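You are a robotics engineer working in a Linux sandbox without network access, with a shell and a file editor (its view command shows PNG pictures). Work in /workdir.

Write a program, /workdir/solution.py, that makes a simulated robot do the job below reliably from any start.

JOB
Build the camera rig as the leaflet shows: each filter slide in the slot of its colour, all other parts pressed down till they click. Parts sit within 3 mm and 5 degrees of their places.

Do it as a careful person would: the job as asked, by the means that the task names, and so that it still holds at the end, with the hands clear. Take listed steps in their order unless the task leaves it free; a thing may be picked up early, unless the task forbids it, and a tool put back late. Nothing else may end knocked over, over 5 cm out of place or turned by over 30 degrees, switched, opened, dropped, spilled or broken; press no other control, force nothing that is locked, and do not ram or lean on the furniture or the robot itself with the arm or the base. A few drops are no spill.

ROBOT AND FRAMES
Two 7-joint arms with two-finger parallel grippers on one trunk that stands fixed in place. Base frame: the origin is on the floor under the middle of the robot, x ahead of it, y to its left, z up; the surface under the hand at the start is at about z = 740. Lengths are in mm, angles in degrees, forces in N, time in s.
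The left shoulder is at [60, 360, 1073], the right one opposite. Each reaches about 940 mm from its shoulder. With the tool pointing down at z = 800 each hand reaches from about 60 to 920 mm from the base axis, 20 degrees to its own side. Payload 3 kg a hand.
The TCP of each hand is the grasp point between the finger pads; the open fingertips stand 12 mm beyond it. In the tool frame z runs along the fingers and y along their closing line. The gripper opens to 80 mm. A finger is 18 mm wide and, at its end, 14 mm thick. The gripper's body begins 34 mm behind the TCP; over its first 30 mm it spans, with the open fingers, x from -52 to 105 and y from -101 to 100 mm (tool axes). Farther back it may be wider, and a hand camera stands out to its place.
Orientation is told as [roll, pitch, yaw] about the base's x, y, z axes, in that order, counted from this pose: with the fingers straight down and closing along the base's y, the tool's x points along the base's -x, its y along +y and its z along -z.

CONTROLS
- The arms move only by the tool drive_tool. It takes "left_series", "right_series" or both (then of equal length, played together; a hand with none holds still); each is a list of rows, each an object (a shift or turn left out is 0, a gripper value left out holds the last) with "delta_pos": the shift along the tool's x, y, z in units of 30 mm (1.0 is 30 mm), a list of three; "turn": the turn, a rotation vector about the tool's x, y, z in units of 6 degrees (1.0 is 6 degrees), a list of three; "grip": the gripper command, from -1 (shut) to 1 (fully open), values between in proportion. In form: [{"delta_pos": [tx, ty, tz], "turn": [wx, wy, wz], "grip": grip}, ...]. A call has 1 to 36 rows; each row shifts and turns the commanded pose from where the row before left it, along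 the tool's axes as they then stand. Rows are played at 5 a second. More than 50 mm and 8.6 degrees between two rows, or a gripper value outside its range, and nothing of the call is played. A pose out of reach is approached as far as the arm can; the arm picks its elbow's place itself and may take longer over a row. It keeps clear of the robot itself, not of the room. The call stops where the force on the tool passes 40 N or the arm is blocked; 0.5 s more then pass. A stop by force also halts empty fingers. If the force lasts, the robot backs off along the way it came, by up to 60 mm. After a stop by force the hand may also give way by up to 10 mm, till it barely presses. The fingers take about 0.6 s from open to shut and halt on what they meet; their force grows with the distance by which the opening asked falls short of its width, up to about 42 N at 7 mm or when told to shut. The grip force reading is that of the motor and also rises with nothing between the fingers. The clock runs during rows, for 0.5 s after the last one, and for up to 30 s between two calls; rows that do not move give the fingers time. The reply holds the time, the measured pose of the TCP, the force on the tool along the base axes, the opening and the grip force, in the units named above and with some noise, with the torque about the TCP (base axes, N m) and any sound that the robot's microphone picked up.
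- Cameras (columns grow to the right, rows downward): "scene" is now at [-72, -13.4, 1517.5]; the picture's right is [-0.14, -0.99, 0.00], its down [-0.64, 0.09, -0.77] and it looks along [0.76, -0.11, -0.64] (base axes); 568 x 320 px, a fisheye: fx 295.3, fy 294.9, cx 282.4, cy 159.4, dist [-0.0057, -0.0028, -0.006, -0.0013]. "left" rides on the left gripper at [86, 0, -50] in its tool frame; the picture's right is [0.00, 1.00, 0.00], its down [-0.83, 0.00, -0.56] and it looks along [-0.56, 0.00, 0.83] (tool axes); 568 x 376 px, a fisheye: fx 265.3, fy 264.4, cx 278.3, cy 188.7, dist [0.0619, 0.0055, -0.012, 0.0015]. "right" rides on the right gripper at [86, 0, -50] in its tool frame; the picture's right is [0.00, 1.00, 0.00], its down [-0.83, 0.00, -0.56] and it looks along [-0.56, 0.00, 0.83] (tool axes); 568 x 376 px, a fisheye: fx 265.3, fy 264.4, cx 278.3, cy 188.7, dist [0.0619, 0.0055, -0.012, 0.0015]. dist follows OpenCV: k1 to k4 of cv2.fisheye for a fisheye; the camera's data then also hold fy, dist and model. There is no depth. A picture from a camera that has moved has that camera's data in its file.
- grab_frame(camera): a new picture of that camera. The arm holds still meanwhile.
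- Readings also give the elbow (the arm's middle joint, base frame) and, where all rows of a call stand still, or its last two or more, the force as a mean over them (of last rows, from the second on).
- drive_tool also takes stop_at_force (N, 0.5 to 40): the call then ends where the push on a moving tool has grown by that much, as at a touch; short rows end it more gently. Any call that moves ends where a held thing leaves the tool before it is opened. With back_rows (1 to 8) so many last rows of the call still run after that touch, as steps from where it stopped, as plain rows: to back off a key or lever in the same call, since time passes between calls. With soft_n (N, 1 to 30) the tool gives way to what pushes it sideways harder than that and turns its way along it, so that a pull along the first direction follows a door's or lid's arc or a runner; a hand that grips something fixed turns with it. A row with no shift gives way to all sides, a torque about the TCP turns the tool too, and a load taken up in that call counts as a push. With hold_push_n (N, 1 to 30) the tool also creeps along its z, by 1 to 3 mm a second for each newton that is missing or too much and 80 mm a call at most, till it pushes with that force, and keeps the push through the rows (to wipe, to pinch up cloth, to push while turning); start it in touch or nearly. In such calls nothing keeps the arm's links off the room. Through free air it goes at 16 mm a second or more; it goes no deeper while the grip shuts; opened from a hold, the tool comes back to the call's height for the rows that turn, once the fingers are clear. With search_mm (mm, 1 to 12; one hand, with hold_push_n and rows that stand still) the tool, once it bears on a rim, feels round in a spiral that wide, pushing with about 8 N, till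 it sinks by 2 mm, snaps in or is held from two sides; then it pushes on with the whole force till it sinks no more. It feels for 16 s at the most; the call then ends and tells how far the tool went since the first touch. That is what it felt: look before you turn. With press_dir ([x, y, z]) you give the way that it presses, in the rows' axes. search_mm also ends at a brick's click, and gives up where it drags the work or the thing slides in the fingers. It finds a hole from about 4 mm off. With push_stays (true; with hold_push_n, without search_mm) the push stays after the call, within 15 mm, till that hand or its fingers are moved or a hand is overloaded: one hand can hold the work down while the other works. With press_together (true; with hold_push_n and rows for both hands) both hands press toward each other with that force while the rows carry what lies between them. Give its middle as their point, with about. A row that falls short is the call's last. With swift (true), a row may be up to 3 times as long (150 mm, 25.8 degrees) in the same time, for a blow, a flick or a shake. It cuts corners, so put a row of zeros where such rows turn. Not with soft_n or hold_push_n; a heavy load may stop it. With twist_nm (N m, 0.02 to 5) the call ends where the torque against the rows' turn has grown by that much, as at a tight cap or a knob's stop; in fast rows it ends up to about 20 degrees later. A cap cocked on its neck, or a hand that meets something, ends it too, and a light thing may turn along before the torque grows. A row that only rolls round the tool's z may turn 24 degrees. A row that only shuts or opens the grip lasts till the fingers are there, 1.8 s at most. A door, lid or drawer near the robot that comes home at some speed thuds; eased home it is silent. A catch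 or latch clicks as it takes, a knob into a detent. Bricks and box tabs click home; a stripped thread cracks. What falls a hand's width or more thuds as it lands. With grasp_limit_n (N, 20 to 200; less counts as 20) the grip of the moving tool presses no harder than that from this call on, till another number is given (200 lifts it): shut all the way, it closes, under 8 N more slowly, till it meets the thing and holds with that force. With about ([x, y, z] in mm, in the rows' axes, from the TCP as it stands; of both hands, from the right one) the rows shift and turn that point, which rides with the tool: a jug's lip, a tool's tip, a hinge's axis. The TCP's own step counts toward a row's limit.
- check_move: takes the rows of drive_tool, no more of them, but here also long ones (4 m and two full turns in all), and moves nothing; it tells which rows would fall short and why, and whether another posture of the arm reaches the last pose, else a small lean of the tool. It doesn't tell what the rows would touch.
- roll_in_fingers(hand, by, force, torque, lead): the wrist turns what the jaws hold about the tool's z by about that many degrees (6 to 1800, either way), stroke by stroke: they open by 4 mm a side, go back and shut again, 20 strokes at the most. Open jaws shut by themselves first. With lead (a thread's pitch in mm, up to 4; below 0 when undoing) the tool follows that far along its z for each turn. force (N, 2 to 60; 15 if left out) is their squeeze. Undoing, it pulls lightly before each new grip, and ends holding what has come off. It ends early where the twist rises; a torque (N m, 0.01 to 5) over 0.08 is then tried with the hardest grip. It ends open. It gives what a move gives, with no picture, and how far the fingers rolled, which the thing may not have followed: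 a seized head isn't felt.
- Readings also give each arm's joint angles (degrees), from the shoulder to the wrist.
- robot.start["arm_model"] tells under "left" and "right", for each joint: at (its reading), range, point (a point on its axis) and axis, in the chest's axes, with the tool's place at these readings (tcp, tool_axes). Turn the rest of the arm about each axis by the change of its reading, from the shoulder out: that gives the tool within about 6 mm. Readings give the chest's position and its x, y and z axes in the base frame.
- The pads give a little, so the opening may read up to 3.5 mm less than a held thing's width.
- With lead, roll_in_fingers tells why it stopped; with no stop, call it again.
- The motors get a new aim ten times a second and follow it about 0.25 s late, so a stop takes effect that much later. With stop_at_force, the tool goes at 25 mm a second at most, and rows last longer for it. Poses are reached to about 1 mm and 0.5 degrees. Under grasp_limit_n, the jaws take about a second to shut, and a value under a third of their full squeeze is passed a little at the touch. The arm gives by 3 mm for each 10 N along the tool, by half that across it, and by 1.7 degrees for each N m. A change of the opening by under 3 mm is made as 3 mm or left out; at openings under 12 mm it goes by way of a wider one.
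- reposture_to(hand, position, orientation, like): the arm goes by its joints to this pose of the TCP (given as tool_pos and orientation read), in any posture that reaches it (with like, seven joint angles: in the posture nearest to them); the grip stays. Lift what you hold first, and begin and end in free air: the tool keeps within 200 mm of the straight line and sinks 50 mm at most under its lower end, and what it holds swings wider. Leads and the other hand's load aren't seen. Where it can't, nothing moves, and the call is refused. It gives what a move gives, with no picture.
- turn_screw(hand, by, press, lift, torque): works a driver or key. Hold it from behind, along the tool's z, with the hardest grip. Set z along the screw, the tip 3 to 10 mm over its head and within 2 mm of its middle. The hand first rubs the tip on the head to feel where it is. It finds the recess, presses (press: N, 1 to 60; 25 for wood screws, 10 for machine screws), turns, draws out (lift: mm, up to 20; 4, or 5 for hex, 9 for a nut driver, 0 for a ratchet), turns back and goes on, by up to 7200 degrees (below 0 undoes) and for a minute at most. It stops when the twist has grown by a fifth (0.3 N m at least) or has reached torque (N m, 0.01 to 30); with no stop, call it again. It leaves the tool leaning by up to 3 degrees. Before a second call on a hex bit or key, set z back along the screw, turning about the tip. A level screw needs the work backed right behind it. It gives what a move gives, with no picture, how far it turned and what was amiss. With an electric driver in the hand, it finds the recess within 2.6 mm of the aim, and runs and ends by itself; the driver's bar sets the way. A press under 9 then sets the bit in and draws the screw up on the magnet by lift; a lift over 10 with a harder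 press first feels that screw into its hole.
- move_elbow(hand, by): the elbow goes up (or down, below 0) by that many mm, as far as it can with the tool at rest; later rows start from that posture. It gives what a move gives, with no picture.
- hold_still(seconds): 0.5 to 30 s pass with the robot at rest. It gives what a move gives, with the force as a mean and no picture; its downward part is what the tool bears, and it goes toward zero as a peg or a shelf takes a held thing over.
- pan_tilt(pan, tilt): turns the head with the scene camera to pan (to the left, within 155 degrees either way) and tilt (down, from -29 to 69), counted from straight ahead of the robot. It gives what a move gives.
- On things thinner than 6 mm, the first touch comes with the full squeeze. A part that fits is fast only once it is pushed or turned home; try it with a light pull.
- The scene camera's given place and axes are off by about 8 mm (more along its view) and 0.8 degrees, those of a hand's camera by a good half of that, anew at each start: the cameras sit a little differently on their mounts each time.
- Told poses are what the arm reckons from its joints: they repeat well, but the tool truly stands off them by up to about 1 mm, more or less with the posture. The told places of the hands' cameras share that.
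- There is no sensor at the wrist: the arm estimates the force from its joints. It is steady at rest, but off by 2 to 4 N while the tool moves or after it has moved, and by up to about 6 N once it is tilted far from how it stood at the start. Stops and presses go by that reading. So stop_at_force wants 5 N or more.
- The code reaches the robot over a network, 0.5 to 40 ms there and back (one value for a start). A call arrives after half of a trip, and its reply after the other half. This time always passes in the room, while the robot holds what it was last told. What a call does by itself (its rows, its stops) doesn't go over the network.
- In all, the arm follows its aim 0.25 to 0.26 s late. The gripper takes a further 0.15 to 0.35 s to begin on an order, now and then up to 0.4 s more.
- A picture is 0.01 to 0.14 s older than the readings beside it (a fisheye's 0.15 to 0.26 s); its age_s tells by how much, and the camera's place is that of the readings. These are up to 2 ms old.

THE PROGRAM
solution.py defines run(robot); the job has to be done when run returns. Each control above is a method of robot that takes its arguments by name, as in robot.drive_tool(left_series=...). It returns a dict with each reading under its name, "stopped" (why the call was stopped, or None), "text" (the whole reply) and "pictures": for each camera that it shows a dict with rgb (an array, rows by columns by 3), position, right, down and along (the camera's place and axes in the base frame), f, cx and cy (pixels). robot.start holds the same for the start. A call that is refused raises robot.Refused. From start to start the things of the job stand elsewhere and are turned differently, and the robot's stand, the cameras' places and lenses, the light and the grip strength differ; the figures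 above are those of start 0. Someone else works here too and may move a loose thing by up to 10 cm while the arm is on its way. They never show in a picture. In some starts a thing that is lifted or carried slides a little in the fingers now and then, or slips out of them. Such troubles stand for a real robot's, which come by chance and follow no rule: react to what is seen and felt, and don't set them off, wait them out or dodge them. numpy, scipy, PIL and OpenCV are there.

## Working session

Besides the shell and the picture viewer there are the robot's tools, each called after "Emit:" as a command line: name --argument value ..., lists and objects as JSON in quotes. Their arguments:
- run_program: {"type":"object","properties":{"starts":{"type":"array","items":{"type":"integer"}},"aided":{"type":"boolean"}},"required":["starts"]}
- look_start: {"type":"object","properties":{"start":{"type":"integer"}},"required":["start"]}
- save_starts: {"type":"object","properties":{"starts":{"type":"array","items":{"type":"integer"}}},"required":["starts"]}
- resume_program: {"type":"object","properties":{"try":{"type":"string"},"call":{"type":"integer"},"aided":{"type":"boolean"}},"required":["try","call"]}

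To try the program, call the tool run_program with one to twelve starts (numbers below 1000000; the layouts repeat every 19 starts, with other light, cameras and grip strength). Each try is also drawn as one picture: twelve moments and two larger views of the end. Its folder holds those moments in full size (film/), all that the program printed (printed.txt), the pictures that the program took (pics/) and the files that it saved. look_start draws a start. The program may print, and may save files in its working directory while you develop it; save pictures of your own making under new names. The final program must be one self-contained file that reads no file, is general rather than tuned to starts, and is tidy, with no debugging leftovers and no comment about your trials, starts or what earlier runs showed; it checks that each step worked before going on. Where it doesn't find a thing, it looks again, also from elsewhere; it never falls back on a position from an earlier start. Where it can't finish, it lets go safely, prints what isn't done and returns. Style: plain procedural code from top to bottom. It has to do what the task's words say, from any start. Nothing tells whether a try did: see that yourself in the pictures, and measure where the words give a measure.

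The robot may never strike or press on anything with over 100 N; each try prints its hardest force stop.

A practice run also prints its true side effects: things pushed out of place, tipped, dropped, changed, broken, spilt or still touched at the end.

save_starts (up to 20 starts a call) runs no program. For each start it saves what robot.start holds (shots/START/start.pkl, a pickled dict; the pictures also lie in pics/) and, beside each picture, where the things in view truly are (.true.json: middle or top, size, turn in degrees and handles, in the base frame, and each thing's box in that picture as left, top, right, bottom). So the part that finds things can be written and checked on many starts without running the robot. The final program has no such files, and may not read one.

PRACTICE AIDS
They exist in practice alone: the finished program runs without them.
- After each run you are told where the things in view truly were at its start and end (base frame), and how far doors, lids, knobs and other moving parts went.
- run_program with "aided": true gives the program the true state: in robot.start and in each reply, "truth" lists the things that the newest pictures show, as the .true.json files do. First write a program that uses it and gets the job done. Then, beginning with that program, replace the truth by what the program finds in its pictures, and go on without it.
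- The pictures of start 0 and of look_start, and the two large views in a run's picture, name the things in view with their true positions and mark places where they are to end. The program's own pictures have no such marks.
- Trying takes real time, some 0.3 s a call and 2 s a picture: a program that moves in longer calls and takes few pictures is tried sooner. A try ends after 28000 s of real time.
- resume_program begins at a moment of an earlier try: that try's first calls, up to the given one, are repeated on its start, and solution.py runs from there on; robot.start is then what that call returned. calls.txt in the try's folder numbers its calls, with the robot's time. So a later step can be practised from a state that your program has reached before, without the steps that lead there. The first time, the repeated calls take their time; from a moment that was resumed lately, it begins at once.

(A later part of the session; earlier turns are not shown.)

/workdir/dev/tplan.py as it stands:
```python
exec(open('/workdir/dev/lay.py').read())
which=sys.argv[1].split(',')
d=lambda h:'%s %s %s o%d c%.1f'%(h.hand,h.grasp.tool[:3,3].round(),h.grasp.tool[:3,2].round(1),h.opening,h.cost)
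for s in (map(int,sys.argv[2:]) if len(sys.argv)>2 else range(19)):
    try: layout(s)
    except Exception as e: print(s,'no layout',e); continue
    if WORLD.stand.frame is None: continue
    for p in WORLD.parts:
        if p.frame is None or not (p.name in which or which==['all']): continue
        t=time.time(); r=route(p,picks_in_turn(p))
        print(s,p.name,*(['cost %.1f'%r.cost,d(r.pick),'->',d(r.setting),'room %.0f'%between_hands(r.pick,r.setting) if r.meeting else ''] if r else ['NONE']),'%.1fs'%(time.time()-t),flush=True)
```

```bash
cd /workdir && cat src/f_finding.py
```

```text
# ---------------------------------------------------------------- finding things

DOUBTS = (0, 0.04, 0.08, 0.12, 0.16)  # by how much less a match may score, search after search


def level_grid(middle, cell, count):
    """A level square of points, count cells to each side of the middle."""
    return middle + np.insert(np.indices((2 * count + 1,) * 2).transpose(1, 2, 0) - count, 2, 0, 2) * cell


def seen_at(view, points, cell, scene, telling=np.ones(4)):
    """A view's telling looks at a level grid of points, and which of them are fit to judge by.

    Unfit are those on the robot, those against the floor and those where the scene may look alike or stands in front.
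    """
    eye, pixels = view.frame[:3, 3], project(view, points)
    sight = (points - eye).reshape(-1, 3)
    depth, colour = render(scene, eye, unit(sight))
    hidden = np.isfinite(depth) & ((depth < np.linalg.norm(sight, axis=1)) | (looks_of(colour) @ telling > 0.1)
                                   | (telling[0] > 0))
    beyond = eye + sight * (WORLD.table - eye[2]) / sight[0, 2]
    hidden |= (inland(beyond) < 0) & (beyond[:, 0] < 950)
    hidden = cv2.dilate(hidden.reshape(points.shape[:2]).astype(np.uint8), np.ones((3, 3)))
    known = (sample(view.valid, pixels) > 0.99) & (hidden == 0)
    blur = 0.35 * cell * view.focal[0] / np.linalg.norm(sight.mean(0))
    return sample(cv2.GaussianBlur(view.looks, (0, 0), blur), pixels) * known[..., None] * telling, known


def likeness(thing, frames, views, cells=30, shifts=0):
    """How like the views (0 to 1) a thing looks at each pose and each level shift; and those shifts."""
    model, cell, half = thing.model, thing.model.size / cells, int(1.4 * cells)
    points = level_grid(np.mean([carry(frame, model.middle) for frame in frames], 0), cell, half + shifts)
    inner = points[shifts:len(points) - shifts, shifts:len(points) - shifts]
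    match, total, margin = 0, 1e-6, np.ones((cells // 4 * 2 + 1,) * 2)
    for view in views:
        seen, known = seen_at(view, points, cell, others(thing), thing.telling)
        rays = unit(inner - view.frame[:3, 3]).reshape(-1, 3)
        depth, colour = map(np.array, zip(*[cast(model, frame, view.frame[:3, 3], rays) for frame in frames]))
        inside = np.isfinite(depth).astype(np.float32)
        wanted = looks_of(colour) * thing.telling * inside[..., None]
        around = np.array([cv2.dilate(one.reshape(inner.shape[:2]), margin).ravel() for one in inside])
        layers = np.dstack([seen, 0.9 * known + 0.1, (seen ** 2).sum(2)]).astype(np.float32)
        windows = sliding_window_view(layers, inner.shape[:2], (0, 1)).reshape(-1, 6, len(rays))
        match += 2 * wanted.transpose(0, 2, 1).reshape(len(frames), -1) @ windows[:, :4].reshape(len(windows), -1).T
        total += (wanted ** 2).sum(2) @ windows[:, 4].T + around @ windows[:, 5].T
    return match / total, level_grid(0, cell, shifts).reshape(-1, 3)


def views_on(point, size, views, count):
    """The views that show the surroundings of a point best."""
    def worth(view):
        sight = point - view.frame[:3, 3]
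        shown = sample(view.valid, project(view, level_grid(point, size / 3, 3))).mean()
        return shown ** 2 * -unit(sight)[2] / np.linalg.norm(sight)

    ranked = sorted(views, key=worth, reverse=True)
    return [view for view in ranked[:count] if worth(view) > 0.2 * worth(ranked[0])]


def table_map(views, telling=np.ones(4), height=8):
    """A grid of points over the table, the mean looks of each, and whether any view shows it."""
    points = level_grid(np.array([700, 0, WORLD.table + height]), 8.0, 95)
    marks, counts = 0, 0
    for view in views:
        seen, known = seen_at(view, points, 8.0, others(), telling)
        known &= unit(points - view.frame[:3, 3])[..., 2] < -0.5
        marks, counts = marks + np.linalg.norm(seen, axis=2) * known, counts + known
    return points, marks / np.maximum(counts, 1), counts > 0


def outline_table(views):
    """Notes the table's outline: the hull of the largest bright patch."""
    WORLD.outline = np.array([[1, 0, -1010.0]])
    points, marks, shown = table_map(views)
    bright = np.uint8(shown & (marks < 0.03) & (inland(points) > 0))
    labels = cv2.connectedComponents(cv2.erode(bright, np.ones((3, 3))))[1]
    WORLD.outline = ConvexHull(points[labels == np.bincount(labels[labels > 0]).argmax()][:, :2]).equations


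def inland(points):
    """How far points lie within the table's outline."""
    return -(points[..., :2] @ WORLD.outline[:, :2].T + WORLD.outline[:, 2]).max(-1)


def blots(thing, views):
    """Places on the table that have a thing's colours and belong to no known thing."""
    points, marks, _ = table_map(views, thing.telling, 40 if thing.slide else 8)
    marks *= inland(points) > 0
    peaks = cv2.GaussianBlur(marks, (0, 0), 2.2) - cv2.GaussianBlur(marks, (0, 0), 10)
    found = []
    while peaks.max() > (0.06 if thing.slide else 0.12) and len(found) < 24:
        found.append(points.reshape(-1, 3)[peaks.argmax()])
        peaks[np.linalg.norm(points - found[-1], axis=2) < 60] = 0
    return found


def guesses_at(thing, views, place, count, step):
    """Likeness and pose for each way of resting near a place, by the views that show it best."""
    shown = views_on(place, thing.model.size, views, count)
    frames = [pose([*place[:2], WORLD.table], turn(Z * yaw)) @ rest
              for rest in thing.rests for yaw in range(0, 360, step)]
    if not shown:
        return [(0, frames[0])]
    scores, shifts = likeness(thing, frames, shown, 12, 12)
    return [(score.max(), pose(shifts[score.argmax()]) @ frame) for score, frame in zip(scores, frames)]


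def find(thing, views, places, doubt=0):
    """Looks for a thing resting near any of these places and, if it is there, notes its pose."""
    if len(places) > 3:
        places = sorted(places, key=lambda place: -max(score for score, _ in guesses_at(thing, views, place, 2, 40)))
    guesses = sorted((guess for place in places[:3] for guess in guesses_at(thing, views, place, 3, 12)),
                     key=lambda guess: -guess[0])
    starts, results, cell = [], [], thing.model.size / 12
    for score, frame in guesses:
        if len(starts) == 8 or score < max(guesses[0][0] - 0.14, 0.35) - doubt:
            break
        if not any(same_pose(thing, frame, earlier, 3 * cell, 26) for earlier in starts):
            starts.append(frame)
    for frame in starts + ([] if thing.last is None else [thing.last]):
        shown = views_on(carry(frame, thing.model.middle), thing.model.size, views, 4)
        if shown:
            frame, support = fit(thing, frame, shown, leeway([0.6 * cell, 0.6 * cell, 3], [1.5, 1.5, 5]))
            results.append((likeness(thing, [frame], shown)[0].item() + support, frame))
    score, frame = max(results, key=lambda result: result[0], default=(0, None))
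    WORLD.scores = sorted([result[0] for result in results], reverse=True)
    if score > thing.sure - doubt:
        thing.frame = frame
    return score > thing.sure - doubt


def same_pose(thing, one, two, distance, angle):
    """Whether two poses of a thing are this near to each other, or its twin's is."""
    return any(np.all(np.array(apart(one, two @ pose(rotation=turn(Z * half)), thing.model.middle)) < (distance, angle))
               for half in ((0, 180) if thing.twin else (0,)))


def aimed(point, distance, bearing, dip):
    """The tool's pose whose camera looks at a point, clear of the fingers, along a bearing and down by dip."""
    tilt = turn(Z * bearing) @ turn(Y * (dip - 68))
    sight = turn(Z * bearing) @ turn(Y * dip) @ X
    return pose(point - distance * sight, tilt @ DOWNWARD) @ pose(-LENS)


def look_from(hand, tools, other_arm=None):
    """A view from the first of these poses that an empty hand reaches easily, or None."""
    things, refusals = obstacles(), 0
    other_arm = arm_of(OTHER[hand]) if other_arm is None else other_arm
    for tool in tools:
        if WORLD.held[hand] or refusals == 6:
            break
        way = hand_room(tool, 80, things) > 30 and stance(hand, [tool], things, other_arm)
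        if way and way.cost < 5 and arm_room(balls_of(hand, way.joints[0]), RADII, things, other_arm) > 25:
            try:
                travel(hand, way.joints[0])
            except NoWay:
                refusals += 1
                continue
            if width_of(hand) < 70:
                set_grip(hand, 80)
            drive(hand, tool, pause=2)
            return look(hand)
    return None


def look_around(hand, point, distance, bearings):
    """Views of a point from about these bearings, counted from the shoulder's."""
    views = [look_from(hand, [aimed(point, distance + farther, bearing_of(hand, point) + bearing * share, dip)
                              for farther in (0, 60, 140) for share in (1, 0.7, 0.4) for dip in (58, 70, 46)])
             for bearing in bearings]
    return [view for view in views if view]


def sweep(height):
    """Views of the whole table from above, by each hand over its own half."""
    views = []
    for hand, side in zip(HANDS, (1, -1)):
        park(OTHER[hand])
        for x, y, bearing, dip in ((520, 400, 0, 80), (820, 330, 0, 72), (800, 40, -30, 70), (500, 100, -80, 76)):
            point = np.array([x, y * side, WORLD.table])
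            views.append(look_from(hand, [aimed(point, height, bearing * side, dip - less) for less in (0, 8, 16)]))
    return [view for view in views if view]


def find_holder(views):
    """Fits the holder under the slides that stand in it."""
    holder = WORLD.holder
    frames = [part.frame @ pose([x, 0, -4.5]) for part in WORLD.parts for x in (-24, 24)
              if part.slide and part.frame is not None and abs(part.frame[2, 3] - WORLD.table - 4.5) < 8
              and part.frame[2, 2] > 0.95]
    fits = [fit(holder, frame, views_on(frame[:3, 3], 60, views, 4), leeway([2, 2, 1], [1, 1, 2])) for frame in frames]
    holder.frame = max(fits, key=lambda result: result[1], default=(holder.frame,))[0]


def find_missing(views, doubt=0):
    """Looks in these views for each thing whose place is not known: the stand, the slides, the large ones."""
    if WORLD.stand.frame is None:
        find(WORLD.stand, views, blots(WORLD.stand, views), doubt)
    for part in sorted(WORLD.parts, key=lambda part: (not part.slide, -part.model.size)):
        if part.frame is None and not part.built:
            if not part.slide and WORLD.holder.frame is None:
                find_holder(views)
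            find(part, views, blots(part, views), doubt)


def learn_tones(views):
    """Finds for each camera the power that gives the stand its known grey."""
    points = level_grid(middle_of(WORLD.stand), 6.0, 25)
    for hand in HANDS:
        powers = [1.0]
        for view in (view for view in views if view.hand == hand):
            eye = view.frame[:3, 3]
            seen = sample(view.plain.mean(2) * view.valid, project(view, points)).ravel()
            wanted = render([(WORLD.stand.model, WORLD.stand.frame)], eye, unit(points - eye).reshape(-1, 3))[1].mean(1)
            kept = (seen > 0.1) & (seen < 0.85) & (np.abs(wanted - np.mean(GREY)) < 0.02)
            powers += list(np.log(wanted[kept]) / np.log(seen[kept]))
        WORLD.tones[hand] = float(np.clip(np.median(powers), 0.85, 1.7))
    for view in views:
        retone(view)


def survey():
    """Finds the table, the stand and the leaflet, learns how the cameras sit, then finds the parts."""
    stand, leaflet, views = WORLD.stand, WORLD.leaflet, []
    for height, doubt in zip((450, 400, 520, 430), DOUBTS):
        views += sweep(height)
        outline_table(views)
        if all([thing.frame is not None or find(thing, views, blots(thing, views), doubt)
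                for thing in (stand, leaflet)]):
            break
    if stand.frame is None:
        raise Setback("the stand is not to be seen")
    prints, leaflet.model = leaflet.model, model_of(easel_solids(), 8)
    for hand in HANDS[::-1]:
        park(OTHER[hand])
        views += look_around(hand, middle_of(stand), 300, (-80, 0, 80))
    calibrate([stand], views, [leeway([5] * 3, [0.6] * 3)] * 2 + [leeway([20] * 3, [3] * 3)],
              [(18, 2), (14, 2), (6, 2), (5, 1.5), (4, 1), (4, 1)])
    WORLD.table = stand.frame[2, 3]
    learn_tones(views)
    if leaflet.frame is not None:
        leaflet.frame = fit(altered(leaflet, model=prints), leaflet.frame, views, leeway([5, 5, 2], [0.5, 0.5, 1]))[0]
    find_missing(views)
    for doubt in DOUBTS[1:]:
        if any(part.frame is None for part in WORLD.parts):
            find_missing(sweep(RANDOM.uniform(380, 450)), doubt)
```

```bash
cd /workdir && cat src/g_planning.py
```

```text
# ---------------------------------------------------------------- planning

APPROACH = 90


def openings_for(part, tool, width):
    """The openings at which the gripper clears a part that is this wide between the fingers."""
    skin = carry(inverse(tool), part.model.skin)
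    return [opening for opening in (min(round(width) + 22, 80), min(round(width) + 11, 80))
            if gap(gripper_of(opening), skin).min() > 2.5]


def grasps_of(part):
    """All ways to hold a part: the tool's pose in the part's frame, and the openings that clear the part."""
    if part.grasps is None:
        part.grasps = []
        for site, flip in itertools.product(part.sites, (1, -1)):
            lever = np.linalg.norm(np.cross(part.heart - site.point, site.axis))
            for angle in range(-min(site.fan, 165), site.fan + 1, 15):
                along, across = turn(site.axis * angle) @ site.toward, site.axis * flip
                for back in (0, 3):
                    tool = pose(site.point - back * along, np.c_[np.cross(across, along), across, along])
                    skin = carry(inverse(tool), part.model.skin) + np.array([[3, 0, -2], [-3, 0, -2]])[:, None]
                    openings = openings_for(part, tool, site.width)
                    if openings and gap(gripper_of(round(site.width) + 4), skin).min() > 0.5:
                        part.grasps.append(Record(tool=tool, width=site.width, openings=openings, firm=site.firm,
                                                  exact=True, cost=site.cost + (lever / 40) ** 2 + back / 6))
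                        break
    return part.grasps


def skewed_grasps(part):
    """Grasps turned about the upright. They reach farther, but serve only to fetch a resting part nearer."""
    found = []
    for grasp, skew in itertools.product(grasps_of(part), (-36, -24, -12, 12, 24, 36)):
        tool = nudge(grasp.tool, np.r_[0, 0, 0, part.frame[2, :3] * skew], grasp.tool[:3, 3])
        openings = part.frame[2] @ tool[:, 2] < -0.45 and openings_for(part, tool, grasp.width + abs(skew) / 2)
        if openings:
            found.append(altered(grasp, tool=tool, openings=openings, exact=False, cost=grasp.cost + 1 + abs(skew) / 18))
    return found


def hold_at(hand, frame, grasp, things, lift):
    """How well a hand can hold a part at a pose, come and go along its fingers, and lift it; or None."""
    tool = frame @ grasp.tool
    if tool[2, 2] > -0.45:
        return None
    room, opening = max((min(hand_room(tool, opening, things), 9), opening) for opening in grasp.openings)
    in_hand = any(part and part.grasp is grasp for part in WORLD.held.values())
    way = room > (0.3 if in_hand else 2.2) and stance(hand, [backed(tool, APPROACH), tool, raised(tool, lift)], things)
    if not way:
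        return None
    cost = way.cost + grasp.cost + 4 * (1 + tool[2, 2]) + 3 / max(room - 1, 1) + 0.5 * (opening < grasp.width + 15)
    return Record(hand=hand, frame=frame, grasp=grasp, opening=opening, joints=way.joints, cost=cost)


def picks_of(part, grasps, things):
    """The holds in which a resting part can be taken; a grasp too deep for the table is made shallower."""
    found = []
    for grasp in grasps:
        tool = part.frame @ grasp.tool
        lowest = carry(tool, gripper_of(grasp.openings[-1]).corners)[:, 2].min() - WORLD.table
        lack = np.clip(1.3 - lowest, 0, 10.5)
        grasp = altered(grasp, tool=pose(lack * part.frame[2, :3]) @ grasp.tool, cost=grasp.cost + lack / 6)
        found += [hold_at(hand, part.frame, grasp, things, 60) for hand in HANDS]
    return sorted(filter(None, found), key=lambda hold: hold.cost)


def picks_in_turn(part):
    """The holds, good enough to carry a part, that are open when its turn has come."""
    return [pick for pick in picks_of(part, grasps_of(part), obstacles_in_turn(part)) if pick.cost < 7]


def fingertips_on(part):
    """Ways to set the shut fingertips on the top of a part that lies flat, told as grasps."""
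    top = carry(part.frame, part.model.corners)[:, 2].max()
    point = np.r_[carry(part.frame, part.heart)[:2], top - 2]
    return [Record(tool=inverse(part.frame) @ pose(point, turn(Z * bearing) @ turn(-Y * lean) @ turn(Z * 180) @ DOWNWARD)
                   @ pose([9, 0, -12]), width=0, openings=[0], exact=False, cost=0)
            for bearing in range(-60, 61, 15) for lean in (20, 30, 40) if top < WORLD.table + 28]


def hauls_of(part):
    """Holds with which to draw a resting part nearer over the table, each with its pull; the best first."""
    things, skin, found = obstacles(part), carry(part.frame, part.model.skin), []
    for hold in picks_of(part, grasps_of(part) + skewed_grasps(part) + fingertips_on(part), things)[:12]:
        tool = part.frame @ hold.grasp.tool
        for turned, length in itertools.product(range(-60, 61, 20), (40, 70, 100, 130)):
            pull = -length * turn(Z * (bearing_of(hold.hand, tool[:3, 3]) + turned)) @ X
            steps = np.linspace(0.15, 1, 6)[:, None] * pull
            room = things.query(skin + steps[:, None])[0].min(1)
            if (room.min() > 6 and inland(skin + pull).min() > 40
                    and min(hand_room(pose(step + 6 * Z) @ tool, hold.opening, things) for step in steps) > 5
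                    and stance(hold.hand, [tool, pose(pull / 2) @ tool, pose(pull) @ tool], things)):
                found.append(altered(hold, pull=pull, cost=hold.cost + 100 / room[-1]
                                     - length * np.cos(np.radians(turned)) / 40))
    return sorted(found, key=lambda hold: hold.cost)


def seats_of(part):
    """The poses in which a part is built in."""
    return [WORLD.stand.frame @ part.seat @ pose(rotation=turn(Z * half)) for half in (0, 180)[:1 + part.twin]]


def lift_of(part):
    """How high over its seat a part is clear of the whole rig."""
    return max([49] + [one.seat[2, 3] + one.model.corners[:, 2].max() for one in part.earlier]) - part.seat[2, 3] + 30


def between_hands(one, two):
    """Least distance between two grippers that hold one part."""
    return min(gap(gripper_of(a.opening), carry(inverse(a.grasp.tool) @ b.grasp.tool, gripper_of(b.opening).skin)).min()
               for a, b in ((one, two), (two, one)))


def free_spots(part, radius):
    """Points of the table before the robot, the emptiest and most central first."""
    spots = level_grid(np.array([560, 0, WORLD.table]), 40.0, 8).reshape(-1, 3)
    room = np.minimum(cKDTree(obstacles(part).data[:, :2]).query(spots[:, :2])[0], inland(spots) - 40)
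    cost = np.maximum(radius - room, 0) / 25 + ((spots - [520, 0, WORLD.table]) ** 2).sum(1) / 220 ** 2
    return [(spots[i], room[i]) for i in np.argsort(cost)]


def meeting_of(part, give, take, things):
    """A pose in the air, low over a free spot, at which a part passes well from one hold to the other; or None."""
    inward = [unit([0.25, -np.sign(SHOULDERS[hold.hand][1]) * 0.7, -0.67]) for hold in (give, take)]
    facing = Rotation.align_vectors(np.vstack([inward, X * 0.01]), [give.grasp.tool[:3, 2], take.grasp.tool[:3, 2],
                                                                    X * 0.01])[0].as_matrix()
    spots, found = free_spots(part, 90)[:12], []
    for trial in range(60):
        spot, height = spots[RANDOM.integers(len(spots))][0], RANDOM.uniform(110, 200 + 2 * trial)
        rotation = turn(RANDOM.normal(size=3) * [12, 30, 15] * min(trial / 10, 1.5)) @ facing
        frame = pose(spot + Z * height, rotation) @ pose(-part.model.middle)
        ways, other_arm = [], None
        for hold in (give, take):
            tool = frame @ hold.grasp.tool
            way = hand_room(tool, 80, things) > 30 and stance(hold.hand, [tool, backed(tool, APPROACH)], things, other_arm)
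            if way:
                ways.append(way)
                other_arm = arm_of(hold.hand, way.joints)
            else:
                break
        if len(ways) == 2 and things.query(carry(frame, part.model.corners))[0].min() > 40:
            found.append(Record(frame=frame, give=ways[0].joints[0], take=ways[1].joints[1],
                                cost=ways[0].cost + ways[1].cost + height / 150))
        if len(found) == 8:
            break
    return min(found, key=lambda meeting: meeting.cost, default=None)


def route(part, picks):
    """The best way from one of these holds to the part's seat, directly or by way of the other hand; or None."""
    things, seats, lift = obstacles_in_turn(part), seats_of(part), lift_of(part)
    pairs = [(pick, hold_at(pick.hand, seat, pick.grasp, things, lift)) for pick in picks for seat in seats
             if pick.grasp.firm]
    for hand in {OTHER[pick.hand] for pick in picks}:
        settings = [hold_at(hand, seats[0], grasp, things, lift) for grasp in grasps_of(part) if grasp.firm]
        pairs += [(pick, setting) for pick in picks for setting in settings if pick.hand != hand]
    ranked = sorted(((pick.cost + setting.cost + 5 * (pick.hand != setting.hand), pick, setting)
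                     for pick, setting in pairs if setting), key=lambda entry: entry[0])
    best, meetings = None, 0
    for cost, pick, setting in ranked:
        if best and (cost > best.cost - 0.3 or meetings > 8):
            break
        meeting = None
        if pick.hand != setting.hand:
            room = between_hands(pick, setting)
            cost += 12 / max(room, 1)
            if room < 5 or (best and cost > best.cost):
                continue
            meeting, meetings = meeting_of(part, pick, setting, things), meetings + 1
            cost += max(meeting.cost - 3, 0) if meeting else np.inf
        if cost < (best.cost if best else np.inf):
            best = Record(pick=pick, setting=setting, meeting=meeting, cost=cost)
    return best


def resting_place(part, hand):
    """The hold in which to put a held part on a free spot, so that it lies well for the rig; or None."""
    things, holds = obstacles(part), []
    rests = [(rest, 0) for rest in part.rests if carry(rest, part.heart)[2] < 40]
    for rotation in (part.frame[:3, :3], DOWNWARD @ part.grasp.tool[:3, :3].T):
        rest = lowered(part.model, pose(-rotation @ part.model.middle, rotation))
        rests.append((raised(rest, -WORLD.table), 20))
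    for (spot, room), (rest, cost), yaw in itertools.product(free_spots(part, 130)[:36:3], rests, range(0, 360, 30)):
        frame = pose(spot + 3 * Z, turn(Z * yaw)) @ rest
        tipping = np.degrees(np.arccos(min(frame[2, :3] @ part.frame[2, :3], 1)))
        if room > part.model.size + 10 and (part.grasp.exact or tipping < 20 or cost):
            hold = hold_at(hand, frame, part.grasp, things, 60)
            holds += [altered(hold, cost=hold.cost + cost + tipping / 30 + 150 / room)] if hold else []
    holds.sort(key=lambda hold: hold.cost + RANDOM.uniform(0, 1.5))
    for hold in holds[:12]:
        held_at, part.frame = part.frame, raised(hold.frame, -3)
        plan = route(part, picks_in_turn(part))
        part.frame, hold.cost = held_at, hold.cost + (plan.cost if plan else 15)
        if plan and plan.cost < 12 and hold.cost < 28:
            return hold
    return min(holds[:12], key=lambda hold: hold.cost, default=None)
```

```bash
cd /workdir && cat src/h_actions.py src/i_run.py
```

```text
# ---------------------------------------------------------------- handling

AIMS = ((0, 0), (0, 0), (1.3, 0), (-1.3, 0), (0, 1.3), (0, -1.3), (1.5, 1.5), (-1.5, -1.5), (1.5, -1.5), (-1.5, 1.5))


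def holder_of(part):
    return next((hand for hand in HANDS if WORLD.held[hand] is part), None)


def place(thing, frame):
    """Notes a thing's pose and, if it is held, how it sits in the fingers."""
    thing.frame = frame
    if holder_of(thing):
        thing.grasp.tool = inverse(frame) @ tool_of(holder_of(thing))


def close_views(thing, frame):
    """Two views of a thing at a pose from near by, taken by the nearest empty hand."""
    point = carry(frame, thing.model.middle)
    hand = min(HANDS, key=lambda hand: (bool(WORLD.held[hand]), np.linalg.norm(point - SHOULDERS[hand])))
    park(OTHER[hand])
    return look_around(hand, point, 170 + thing.model.size, RANDOM.uniform(35, 55) * np.array([-1, 1]))


def locate(thing):
    """Looks closely at a resting thing and settles its pose; if it has gone, searches the table."""
    for doubt in DOUBTS:
        if thing.frame is not None:
            thing.last = thing.frame
        if thing.last is not None:
            point, views = carry(thing.last, thing.model.middle), close_views(thing, thing.last)
            thing.frame = None
            if find(thing, views, [point], doubt) or find(thing, views, blots(thing, views), doubt):
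                if thing.slide and not same_pose(thing, thing.frame, thing.last, 10, 10):
                    find_beside(thing, views)
                if np.linalg.norm(middle_of(thing) - point) < 60:
                    return
                continue
        find_missing(sweep(RANDOM.uniform(400, 480)), doubt)
    raise Setback(f"the {thing.name} is not to be seen")


def find_beside(slide, views):
    """When a slide has moved, its holder and the other slide may have gone with it."""
    for thing in WORLD.parts + [WORLD.holder]:
        if thing.frame is not None and thing is not slide and (thing.slide or thing is WORLD.holder):
            thing.last, thing.frame = thing.frame, None
            if thing.slide:
                find(thing, views, blots(thing, views))
    find_holder(views)
    if WORLD.holder.frame is None:
        WORLD.holder.frame = WORLD.holder.last


def track(thing, views, errors, pivot=None, swings=()):
    """Refines a thing's pose within some multiples of the errors, also from swung poses; tells if it was there."""
    fits = [(*fit(thing, thing.frame, views, errors * wide, pivot), 0.03 * wide) for wide in (1, 3)]
    if fits[0][1] < 0.4:
        fits += [(*fit(thing, nudge(thing.frame, np.r_[0, 0, 0, swing], pivot), views, errors * 3, pivot), 0.15)
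                 for swing in swings]
    frame, support, _ = max(fits, key=lambda entry: entry[1] - entry[2])
    if support > 0.26:
        place(thing, frame)
    return support > 0.26


def measure(hand, views):
    """Finds how the part sits in the fingers, between which it may have slid or swung."""
    part, tool = WORLD.held[hand], tool_of(hand)
    swings = np.outer((-40, -27, -14, 14, 27, 40), tool[:3, 1])
    if abs(width_of(hand) - part.grasp.width) > 8 or not any(
            track(part, views, leeway([slid, 0.8, slid], [0.6, 2, 0.6], tool[:3, :3]), tool[:3, 3], swings)
            for slid in (1.5, 4.5)):
        part.grasp.exact = False
        raise Setback(f"the {part.name} cannot be made out in the fingers")


def disfavour(part, tool):
    """Makes the grasps near one that has failed less attractive."""
    for grasp in grasps_of(part):
        grasp.cost += 1.5 * same_pose(part, grasp.tool, tool, 14, 10)


def close_in(part, hold, errors):
    """Comes along the fingers to a grasp, steering by pictures, and shuts the fingers on the part."""
    hand, grasp = hold.hand, hold.grasp
    for distance in (APPROACH, 40):
        drive(hand, backed(part.frame @ grasp.tool, distance), pause=2)
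        if not track(part, [look(hand)], errors):
            drive(hand, backed(tool_of(hand), APPROACH - distance))
            raise Setback(f"the {part.name} is not where it was")
    for _ in range(2):
        drive(hand, part.frame @ grasp.tool, pace=5, stop_at_force=10)
        arrived = apart(tool_of(hand), part.frame @ grasp.tool)[0] < 3.5
        if arrived:
            set_grip(hand, 0)
            break
    if not (arrived and max(grasp.width - 5, 0.5) < width_of(hand) < grasp.width + (3 if grasp.exact else 15)):
        disfavour(part, grasp.tool)
        let_go(hand, hold.opening)
        raise Setback(f"the {hand} hand missed the {part.name}")
    part.grasp = altered(grasp, tool=inverse(part.frame) @ tool_of(hand), meant=grasp.tool, uses=0,
                         openings=[hold.opening])
    WORLD.held[hand], WORLD.held[OTHER[hand]] = part, None


def let_go(hand, opening):
    """Opens the fingers and draws them back."""
    WORLD.held[hand] = None
    set_grip(hand, opening)
    drive(hand, backed(tool_of(hand), 25), pace=8)
    drive(hand, backed(tool_of(hand), APPROACH - 25), pause=2)


def come_to(hold):
    park(OTHER[hold.hand])
    travel(hold.hand, hold.joints[0])
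    set_grip(hold.hand, hold.opening)


def pick_up(part, hold):
    hand = hold.hand
    come_to(hold)
    close_in(part, hold, leeway([2, 2, 0.7], [0.3, 0.3, 1.5]))
    drive(hand, raised(tool_of(hand), 25), pace=6)
    drive(hand, raised(tool_of(hand), 35), pace=12, pause=2)
    measure(hand, [look(hand)])


def touch_down(hand, limit):
    """Lowers a hand in small steps till it feels a support, by the limit at most."""
    rest = shift(hand, -2 * Z)
    for _ in range(limit // 2):
        if (shift(hand, -2 * Z) - rest)[2] > 4:
            break


def put_down(part):
    """Lays a held part on the table."""
    hand = holder_of(part)
    hold = resting_place(part, hand)
    if not hold:
        raise Setback(f"there is no place to put the {part.name} down")
    park(OTHER[hand])
    travel(hand, hold.joints[2])
    above = 8 if part.grasp.exact else 36
    drive(hand, raised(hold.frame @ part.grasp.tool, above), pace=8, pause=1)
    touch_down(hand, above + 6)
    let_go(hand, hold.opening)


def draw_near(part, hold):
    """Draws a part over the table, in a pinch or under the shut fingertips."""
    hand = hold.hand
    come_to(hold)
    if hold.opening:
        close_in(part, hold, leeway([2, 2, 0.7], [0.3, 0.3, 1.5]))
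        start = tool_of(hand)
        drive(hand, pose(hold.pull / 10 + 5 * Z) @ start, pace=3)
        drive(hand, pose(hold.pull + 5 * Z) @ start, pace=5, pause=1)
        drive(hand, pose(hold.pull) @ start, pace=3)
        let_go(hand, hold.opening)
    else:
        tool = part.frame @ hold.grasp.tool
        drive(hand, raised(tool, 9), pace=8, pause=1)
        touch_down(hand, 14)
        drive(hand, pose(hold.pull) @ tool_of(hand), pace=5, hold_push_n=7, press_dir=(-Z @ tool[:3, :3]).tolist())
        drive(hand, raised(tool_of(hand), 60), pace=10)
        part.frame = pose(hold.pull) @ part.frame


def ways_to_fetch(part):
    """Holds with which to draw a part nearer, unless it is easily taken up, and holds to take it up."""
    picks = picks_of(part, grasps_of(part), obstacles(part))
    return [] if picks and picks[0].cost < 5.5 else hauls_of(part), picks


def fetch(part):
    """Takes up, or draws nearer, a part from whose place no way leads to the rig."""
    hauls, picks = ways_to_fetch(part)
    if hauls:
        draw_near(part, hauls[0])
    elif picks:
        pick_up(part, picks[0])
    else:
        raise Setback(f"no hand gets at the {part.name}")


def hand_over(part, plan):
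    """Passes a part to the other hand."""
    giver, taker, opening = plan.pick.hand, plan.setting.hand, part.grasp.openings[0]
    park(taker)
    travel(giver, plan.meeting.give)
    drive(giver, plan.meeting.frame @ part.grasp.tool, pause=2)
    measure(giver, [look(giver)])
    if not same_pose(part, part.frame, plan.meeting.frame, 10, 8) or between_hands(plan.pick, plan.setting) < 3:
        raise Setback(f"the {part.name} has shifted in the fingers")
    travel(taker, plan.meeting.take)
    set_grip(taker, plan.setting.opening)
    close_in(part, plan.setting, leeway([2, 2, 2], [1.5, 1.5, 1.5]))
    let_go(giver, opening)
    park(giver)
    measure(taker, [look(taker)])


def watch_from_side(part, setting):
    """Brings the free hand to where it sees the seat across the holding hand's line of sight."""
    hand, tool = OTHER[setting.hand], setting.frame @ part.grasp.tool
    point = carry(setting.frame, Z * (part.depth + 20))
    points = carry(raised(setting.frame, part.depth + 10), part.model.skin[::9])
    scene = others(part) + [(gripper_of(round(part.grasp.width), False), raised(tool, part.depth + 10))]

    def worth(candidate):
        eye = carry(candidate, LENS)
        shown = render(scene, eye, unit(points - eye))[0] > np.linalg.norm(points - eye, axis=1)
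        across = min(abs(unit(point - eye) @ tool[:3, 1]), 0.6)
        return shown.mean() * (0.5 + across) / np.linalg.norm(point - eye) * RANDOM.uniform(1, 1.1 ** part.grasp.uses ** 2)

    tools = [aimed(point, distance, bearing, dip)
             for distance in (240, 300) for dip in (28, 42) for bearing in range(0, 360, 15)]
    return look_from(hand, sorted(tools, key=worth, reverse=True), arm_of(setting.hand, setting.joints))


def compare(part, views):
    """Measures the part and the rig in the same views; gives the seat that the part is nearest to."""
    stand, mounts = WORLD.stand, dict(WORLD.mounts)
    if not track(stand, views, leeway([1, 1, 0.5], [0.1, 0.1, 0.4])):
        WORLD.stand_moved = True
        raise Setback("the stand is not where it was")
    if holder_of(part):
        measure(holder_of(part), views)
    elif not track(part, views, leeway([1.5] * 3, [1] * 3)):
        raise Setback(f"the {part.name} is not on the rig")
    calibrate([stand, part], views, [leeway([0.7] * 3, [0.1] * 3)] * 2
              + [leeway([1, 1, 0.3], [0.1, 0.1, 0.4]), leeway([1.5] * 3, [1] * 3)], [(6, 2), (4, 1.3), (4, 1)])
    WORLD.mounts = mounts
    place(part, part.frame)
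    return min(seats_of(part), key=lambda seat: apart(seat, part.frame)[1])


def press(hand, part, home):
    """Lowers a part into its socket in small steps and pushes it home; tells whether it went there."""
    drive(hand, raised(home, part.depth + 5), pause=1)
    rest, clicks = shift(hand, -2 * Z), WORLD.clicks
    aim, load, catch = tool_of(hand)[:3, 3], np.zeros(3), 4 if part.slide else max(part.depth - 5, 4)
    for _ in range(40):
        height, part.clicked = tool_of(hand)[2, 3] - home[2, 3], WORLD.clicks > clicks
        enough = 17 if part.clicked else 12 if height > catch else 6 if part.slide else 33
        if WORLD.state["stopped"] or load[2] > enough or height < -4:
            break
        step = load * [1, 1, 0] / 6 * (load[2] > 3) - Z * (5 if 8 < height < part.depth - 8 else 2)
        load, aim = shift(hand, step) - rest, aim + step
    print("   height", height, load)
    if not WORLD.state["stopped"]:
        shift(hand, tool_of(hand)[:3, 3] - aim)
    return part.clicked or (abs(height) < 4 and (part.slide or (shift(hand, 4 * Z) - rest)[2] < -9))


def set_in(part, setting):
    """Takes a held part to the rig and presses it into its socket, trying round the aim if it meets the rim."""
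    hand, seat = setting.hand, setting.frame
    park(OTHER[hand])
    travel(hand, setting.joints[2])
    drive(hand, raised(seat @ part.grasp.tool, lift_of(part)), pause=2)
    hands = HANDS if watch_from_side(part, setting) else [hand]
    try:
        seat = compare(part, [look(one) for one in hands])
        for offset in AIMS:
            if not hold_at(hand, seat, part.grasp, obstacles(part), lift_of(part)):
                raise Setback(f"the {part.name} has shifted in the fingers")
            drive(hand, raised(seat @ part.grasp.tool, part.depth + 9), pace=8, pause=2)
            seat = compare(part, [look(one) for one in hands])
            if press(hand, part, seat @ pose([*offset, 0]) @ part.grasp.tool):
                break
        else:
            raise Setback(f"the {part.name} did not go home")
    except Setback:
        tool = tool_of(hand)
        drive(hand, raised(tool, (seat @ part.grasp.tool - tool)[2, 3] + lift_of(part)), pace=8)
        raise
    let_go(hand, part.grasp.openings[0])
    if not (sits(part, [look(one) for one in hands]) or sits(part, close_views(part, seat))):
        raise Setback(f"the {part.name} does not sit right")
    WORLD.stand.model = model_of(WORLD.stand.model.solids + placed(part.model.solids, part.seat), 4)
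    part.built, part.frame = True, None


def sits(part, views):
    """Whether these views show a part at its place on the rig."""
    try:
        distance, angle = apart(compare(part, views), part.frame, part.model.middle)
    except Setback:
        return False
    print("off", part.name, np.array([distance, angle]), inverse(WORLD.stand.frame) @ part.frame[:, 3])
    WORLD.stand_moved = False
    return distance < (5 if part.clicked else 3) and angle < 5


# ---------------------------------------------------------------- the job

def advance(part):
    """Takes the next step that brings a part nearer to its seat."""
    if WORLD.stand_moved:
        locate(WORLD.stand)
        WORLD.stand_moved = False
    hand = holder_of(part)
    if hand:
        part.grasp.uses += 1
        held = Record(hand=hand, grasp=part.grasp, opening=part.grasp.openings[0], cost=0)
        plan = part.grasp.exact and part.grasp.uses <= 3 and route(part, [held])
        if not plan:
            disfavour(part, part.grasp.meant)
            put_down(part)
        elif plan.meeting:
            hand_over(part, plan)
        else:
            set_in(part, plan.setting)
    else:
        locate(part)
        plan = route(part, picks_in_turn(part))
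        if plan:
            pick_up(part, plan.pick)
        else:
            fetch(part)


def bring_near(part):
    """Takes the next step that brings a part to where a hand gets at it when its turn comes."""
    if holder_of(part):
        put_down(part)
    else:
        locate(part)
        fetch(part)
    if not holder_of(part):
        locate(part)


def can_wait(part):
    """Whether a part may lie as it does: a hand gets at it when its turn comes, or none does now."""
    return not holder_of(part) and (part.frame is None or picks_in_turn(part) or not any(ways_to_fetch(part)))


def persist(step, part, done, tries):
    """Repeats a step till the part's state is as wanted; tells whether it came to that."""
    for _ in range(tries):
        if done(part):
            return True
        try:
            step(part)
        except Setback as setback:
            print(f"{setback}; trying again")
    return done(part)


def free_hands():
    for part in filter(None, list(WORLD.held.values())):
        persist(put_down, part, lambda part: not holder_of(part), 3)


def prepare(robot):
    WORLD.robot, WORLD.state, WORLD.table, WORLD.clicks, WORLD.stand_moved = robot, robot.start, 740.0, 0, False
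    WORLD.held, WORLD.mounts = dict.fromkeys(HANDS), {hand: np.zeros(6) for hand in HANDS}
    WORLD.tones = dict.fromkeys(HANDS, 1.0)
    WORLD.stand, WORLD.leaflet, WORLD.holder, WORLD.parts = make_things()
    WORLD.things = [WORLD.stand, WORLD.leaflet, WORLD.holder, *WORLD.parts]


def build():
    survey()
    for index, part in enumerate(WORLD.parts):
        for later in WORLD.parts[index + 1:]:
            persist(bring_near, later, can_wait, 5)
            free_hands()
        if not persist(advance, part, lambda part: part.built, 30):
            return


def run(robot):
    prepare(robot)
    for step in (build, free_hands, lambda: park("left"), lambda: park("right")):
        try:
            step()
        except Setback as setback:
            print(setback)
    left = [part.name for part in WORLD.parts if not part.built]
    print("Not built in: " + ", ".join(left) if left else "The rig is built.")
```

```bash
cd /workdir && cat /tmp/e11.py; echo ------; cat /tmp/old_haul.txt; echo -----; cat /tmp/t6.py; cat dev/ed.py dev/mk.sh dev/hook.py
```

```text
import sys; sys.path.insert(0,'/workdir/dev')
from ed import *
between('g_planning.py','def route(','def resting_place(','''def passing(part, gives, takes, things, best=None):
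    """The best way to pass a part from one of these holds to one of those, if it beats the best so far."""
    pairs = [(give.cost + take.cost + 5, give, take) for give in gives for take in takes if give.hand != take.hand]
    meetings = 0
    for cost, give, take in sorted(pairs, key=lambda pair: pair[0]):
        if meetings > (8 if best else 30) or (best and cost > best.cost - 0.3):
            break
        cost += crowding(give, take)
        if cost < (best.cost if best else np.inf):
            meeting, meetings = meeting_of(part, give, take, things), meetings + 1
            cost += max(meeting.cost - 3, 0) if meeting else np.inf
        if cost < (best.cost if best else np.inf):
            best = Record(pick=give, next=take, meeting=meeting, cost=cost)
    return best


def route(part, picks):
    """The best way from one of these holds to the part's seat, or None.

    It leads there directly, or by way of the other hand, or else by way of the other hand and back.
    """
    if not picks:
        return None
    things, seats, lift = obstacles_in_turn(part), seats_of(part), lift_of(part)
    pairs = [(pick, hold_at(pick.hand, seat, pick.grasp, things, lift)) for pick in picks for seat in seats
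             if pick.grasp.firm]
    best = min((Record(pick=pick, next=setting, meeting=None, cost=pick.cost + setting.cost)
                for pick, setting in pairs if setting), key=lambda plan: plan.cost, default=None)
    settings = [hold_at(hand, seats[0], grasp, things, lift) for hand in HANDS for grasp in grasps_of(part) if grasp.firm]
    settings = sorted(filter(None, settings), key=lambda hold: hold.cost)
    best = passing(part, picks, settings, things, best)
    if best:
        return best
    relays = [Record(hand=hand, grasp=grasp, opening=grasp.openings[0])
              for hand in {OTHER[pick.hand] for pick in picks} for grasp in grasps_of(part)]
    for relay in relays:
        onward = [setting for setting in settings if setting.hand != relay.hand][:6]
        relay.cost = relay.grasp.cost + 5 + min((one.cost + crowding(relay, one) for one in onward), default=np.inf)
    return passing(part, picks[:8], [relay for relay in relays if relay.cost < 20], things)


''')
between('g_planning.py','def between_hands(','def free_spots(','''def between_hands(one, two):
    """Least distance between two grippers that hold one part."""
    return min(gap(gripper_of(a.opening), carry(inverse(a.grasp.tool) @ b.grasp.tool, gripper_of(b.opening).skin)).min()
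               for a, b in ((one, two), (two, one)))


def crowding(one, two):
    """The cost of two holds on one part being near to each other."""
    room = between_hands(one, two)
    return 12 / room if room >= 5 else np.inf


''')
for f in ('h_actions.py','i_run.py'): sub(f,'plan.setting','plan.next',0)
sub('../dev/hook.py','r.setting','r.next',0); sub('../dev/tplan.py','r.setting','r.next',0)
between('c_things.py','def slide_pinches(','def handle_pinches(','''def slide_pinches():
    return (pinches([(0, 0, 94)], Y, 27.4, -Z, 60, True) + pinches([(0, 0, 88)], Y, 27.4, Z, 120)
            + pinches([(0, -36, 12)], X, 6, Y, 45) + pinches([(0, 36, 12)], X, 6, -Y, 45))


''')
between('g_planning.py','def fingertips_on(','def seats_of(','''def fingertips_on(part):
    """Ways to set the shut fingertips on the top of a part that lies low, told as grasps."""
    above = level_grid(carry(part.frame, part.heart), 4.0, 12).reshape(-1, 3)
    eye = above.mean(0) + 5000 * Z
    tops = eye + unit(above - eye) * np.minimum(cast(part.model, part.frame, eye, unit(above - eye))[0], 6000)[:, None]
    crown = tops[tops[:, 2] > tops[:, 2].max() - 3]
    point = crown.mean(0) if np.linalg.norm(crown - crown.mean(0), axis=1).min() < 4 else crown[len(crown) // 4]
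    turns = [turn(Z * bearing) @ turn(-Y * lean) @ turn(Z * roll) @ DOWNWARD
             for bearing in range(-90, 91, 15) for lean in (5, 20, 30, 40) for roll in (180, 0)]
    return [Record(tool=inverse(part.frame) @ pose(point, rotation) @ pose([9 * np.sign(-rotation[2, 0]), 0, 12]).clip(-99)
                   , width=0, openings=[0], exact=False, cost=0) for rotation in turns if point[2] < WORLD.table + 60]


''')
------
def fingertips_on(part):
    """Ways to set the shut fingertips on the top of a part that lies flat, told as grasps."""
    top = carry(part.frame, part.model.corners)[:, 2].max()
    point = np.r_[carry(part.frame, part.heart)[:2], top - 2]
    return [Record(tool=inverse(part.frame) @ pose(point, turn(Z * bearing) @ turn(-Y * lean) @ turn(Z * 180) @ DOWNWARD)
                   @ pose([9, 0, -12]), width=0, openings=[0], exact=False, cost=0)
            for bearing in range(-60, 61, 15) for lean in (20, 30, 40) if top < WORLD.table + 28]


def hauls_of(part):
    """Holds with which to draw a resting part nearer over the table, each with its pull; the best first."""
    things, skin, found = obstacles(part), carry(part.frame, part.model.skin), []
    for hold in picks_of(part, grasps_of(part) + skewed_grasps(part) + fingertips_on(part), things)[:12]:
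        tool = part.frame @ hold.grasp.tool
        for turned, length in itertools.product(range(-60, 61, 20), (40, 70, 100, 130)):
            pull = -length * turn(Z * (bearing_of(hold.hand, tool[:3, 3]) + turned)) @ X
            steps = np.linspace(0.15, 1, 6)[:, None] * pull
            room = things.query(skin + steps[:, None])[0].min(1)
            if (room.min() > 6 and inland(skin + pull).min() > 40
                    and min(hand_room(pose(step + 6 * Z) @ tool, hold.opening, things) for step in steps) > 5
                    and stance(hold.hand, [tool, pose(pull / 2) @ tool, pose(pull) @ tool], things)):
                found.append(altered(hold, pull=pull, cost=hold.cost + 100 / room[-1]
                                     - length * np.cos(np.radians(turned)) / 40))
    return sorted(found, key=lambda hold: hold.cost)


def seats_of(part):
-----
exec(open('/workdir/dev/lay.py').read())
layout(15)
p=WORLD.parts[4]
for q in p.earlier:
    WORLD.stand.model = model_of(WORLD.stand.model.solids + placed(q.model.solids, q.seat), 4); q.built=True; q.frame=None
d=lambda h:'%s %s %s o%d c%.1f'%(h.hand,h.grasp.tool[:3,3].round(),h.grasp.tool[:3,2].round(1),h.opening,h.cost)
print(len(grasps_of(p)),[ (g.tool[:3,3].round(),g.tool[:3,2].round(1),round(g.cost,1)) for g in grasps_of(p) if g.width>50][:12])
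for pos,yaw in (((520,200),0),((520,200),90),((633,-620),31),((400,160),-150)):
    p.frame=pose([*pos,740],turn(Z*yaw))@p.rests[0]
    P=picks_of(p,grasps_of(p),obstacles(p)); print(pos,yaw,len(P)); 
    for h in P[:8]: print('  ',d(h))
    r=route(p,P); print(*(['cost %.1f'%r.cost,d(r.pick),'->',d(r.setting),'room %.0f'%between_hands(r.pick,r.setting) if r.meeting else ''] if r else ['NONE']))
def sub(f,a,b,n=1):
    f='/workdir/src/'+f; s=open(f).read(); assert a in s,(f,a); open(f,'w').write(s.replace(a,b) if n==0 else s.replace(a,b,n))
def between(f,a,b,new):
    f='/workdir/src/'+f; s=open(f).read(); i=s.index(a); j=s.index(b,i+1) if b else len(s); open(f,'w').write(s[:i]+new+s[j:])
cd /workdir; cat src/*.py dev/common.py dev/hook.py $@ > solution.py; python3 -m py_compile solution.py


# ---- development hooks
import pickle, time, sys, traceback
np.set_printoptions(precision=1,suppress=True,linewidth=200)
WASHELD=set(); IMS=[]; TRUTH={}; NCALL=[0]; VIEWS=[]
def _note(r):
    for t in r.get('truth') or []:
        o=TRUTH.get(t['name']); TRUTH[t['name']]=t
        mine=[NAMES[p.name] for p in WORLD.held.values() if p]
        if o and 'yaw' in t and t['name'] not in mine and t['name'] not in WASHELD and (np.linalg.norm(np.subtract(o['centre'],t['centre']))>2.5 or abs(o['yaw']-t['yaw'])%358>2):
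            print('   #%d MOVED'%NCALL[0],t['name'],o['centre'],o['yaw'],o['tilt'],'->',t['centre'],t['yaw'],t['tilt'])
        if t['name'] not in mine: WASHELD.discard(t['name'])
_call=call
def call(method,**a):
    NCALL[0]+=1
    if NCALL[0]>1500: raise RuntimeError('too many calls')
    WASHELD.update(NAMES[p.name] for p in WORLD.held.values() if p)
    try: r=_call(method,**a); s=WORLD.state
    except WORLD.robot.Refused as e:
        print('   #%d REFUSED'%NCALL[0],e,a['hand'],joints_of(a['hand']),'->',np.array(a['like']),'other',joints_of(OTHER[a['hand']])); raise
    except Setback:
        print('   #%d t%.0f LOST in %s'%(NCALL[0],WORLD.state['clock'],method),[tool_of(h)[:3,3] for h in HANDS],[l for l in WORLD.state['text'].split('\n') if 'heard' in l]); raise
    if method=='reposture_to' and np.abs(joints_of(a['hand'])-a['like']).max()>8: print('   #%d POSTURE'%NCALL[0],joints_of(a['hand']),np.array(a['like']))
    opts={k:v for k,v in a.items() if not k.endswith('series') and k not in('position','orientation','like','hand','press_dir')}
    hand=a.get('hand') or ('left' if 'left_series' in a else 'right')
    rows=a.get(hand+'_series',[{}])
    snd=[l for l in s['text'].split('\n') if not l.startswith(('left_','right_','clock','chest','head','truth')) and 'joints allow' not in l]
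    if opts or r or 'grip' in rows[0] or 'heard' in s['text'] or (len(rows)==3 and rows[1:]==[{},{}] and 'turn' not in rows[0]):
        print('   #%d t%.0f %s %s %s %s pos %s F %s T %s w %.1f g %.0f | %s'%(NCALL[0],s['clock'],hand,method,opts,'grip' if 'grip' in rows[0] else '',np.array(s[hand+'_tool_pos']),np.array(s[hand+'_contact_force']),np.array(s[hand+'_torque'])*100,s[hand+'_grip_width'],s[hand+'_grasp_force'],' '.join(snd).split('; the commanded')[0][:260]))
    return r
def look(hand):
    NCALL[0]+=1
    r=WORLD.robot.grab_frame(camera=hand); _note(r)
    v=view_of(r['pictures'][hand],hand); v.n=NCALL[0]
    return v
def _err(t,f=None):
    f=t.frame if f is None else f
    if f is None or NAMES[t.name] not in TRUTH: return ''
    tr=TRUTH[NAMES[t.name]]
    return 'err %s tilt %s'%(carry(f,t.model.middle if t.name!='stand' else np.array([0,0,24.5]))-tr['centre'],tr['tilt'])
_fit=fit; LAST=[]
def fit(*a,**k):
    LAST.append(_fit(*a,**k)); return LAST[-1]
def _snap(view,things,text):
    im=overlay(view,things,1).copy(); cv2.putText(im,'%d %s'%(view.n,text),(5,368),0,0.6,(255,255,0),2)
    IMS[:]=[i for i in IMS if i[0]!=view.n]+[(view.n,im)]
_track=track
def track(thing,views,*a):
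    f0=thing.frame; LAST.clear(); r=_track(thing,views,*a); f=thing.frame
    W='W'+'+'.join('%.0f'%visible_edges(thing.model,f,v,others(thing)).weight.sum() for v in views)
    print('   #%d track %s %s %s d %s %s %s'%(views[-1].n,''.join(v.hand[0] for v in views),thing.name,'/'.join('%.2f'%s for _,s in LAST)+' '+W,carry(f,thing.model.middle)-carry(f0,thing.model.middle),turn_of(f[:3,:3]@f0[:3,:3].T),_err(thing,f)))
    for v in views: _snap(v,[thing],thing.name)
    return r
_calibrate=calibrate
def calibrate(things,views,*a):
    m=dict(WORLD.mounts); _calibrate(things,views,*a)
    print('   calib',*[t.name+' '+_err(t) for t in things],*[WORLD.mounts[h]-m[h] for h in HANDS])
    if len(things)>1:
        for v in views: _snap(v,things,'both')
_find=find
def find(thing,views,places,*a):
    r=_find(thing,views,places,*a); print('   #%d find %s %s %s %d places %s %s'%(NCALL[0],thing.name,r,'/'.join('%.2f'%x for x in WORLD.scores[:3]),len(places),middle_of(thing) if r else '',_err(thing) if r else '')); return r
_route=route
def route(part,picks):
    r=_route(part,picks)
    d=lambda h:'%s %s o%d c%.1f'%(h.hand,h.grasp.tool[:3,3].round(),h.opening,h.cost)
    print('   route',part.name,len(picks),*(['cost %.1f'%r.cost,d(r.pick),'->',d(r.setting),'tilt %.0f'%np.degrees(np.arccos(-r.setting.grasp.tool[2,2].clip(-1,1)))] if r else ['NONE'])); return r
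def _named(f):
    def g(part,*a):
        print('   #%d t%.0f >> %s %s'%(NCALL[0],WORLD.state['clock'],f.__name__,part.name)); return f(part,*a)
    return g
for _n in 'pick_up put_down draw_near fetch hand_over set_in locate'.split(): globals()[_n]=_named(globals()[_n])
_run=run
import builtins
_LOG=open('log.txt','w')
def print(*a,**k):
    builtins.print(*a,file=_LOG,flush=True)
    if not str(a[0]).startswith('   '): builtins.print(*a)
def run(robot):
    try: _run(robot)
    except BaseException: print(traceback.format_exc()[-900:])
    print('clock',WORLD.state['clock'],'calls',NCALL[0],'cpu',time.process_time())
    for k in range(0,len(IMS),12): sheet([i for _,i in IMS[k:k+12]],3,'sheet%d.jpg'%(k//12))
```

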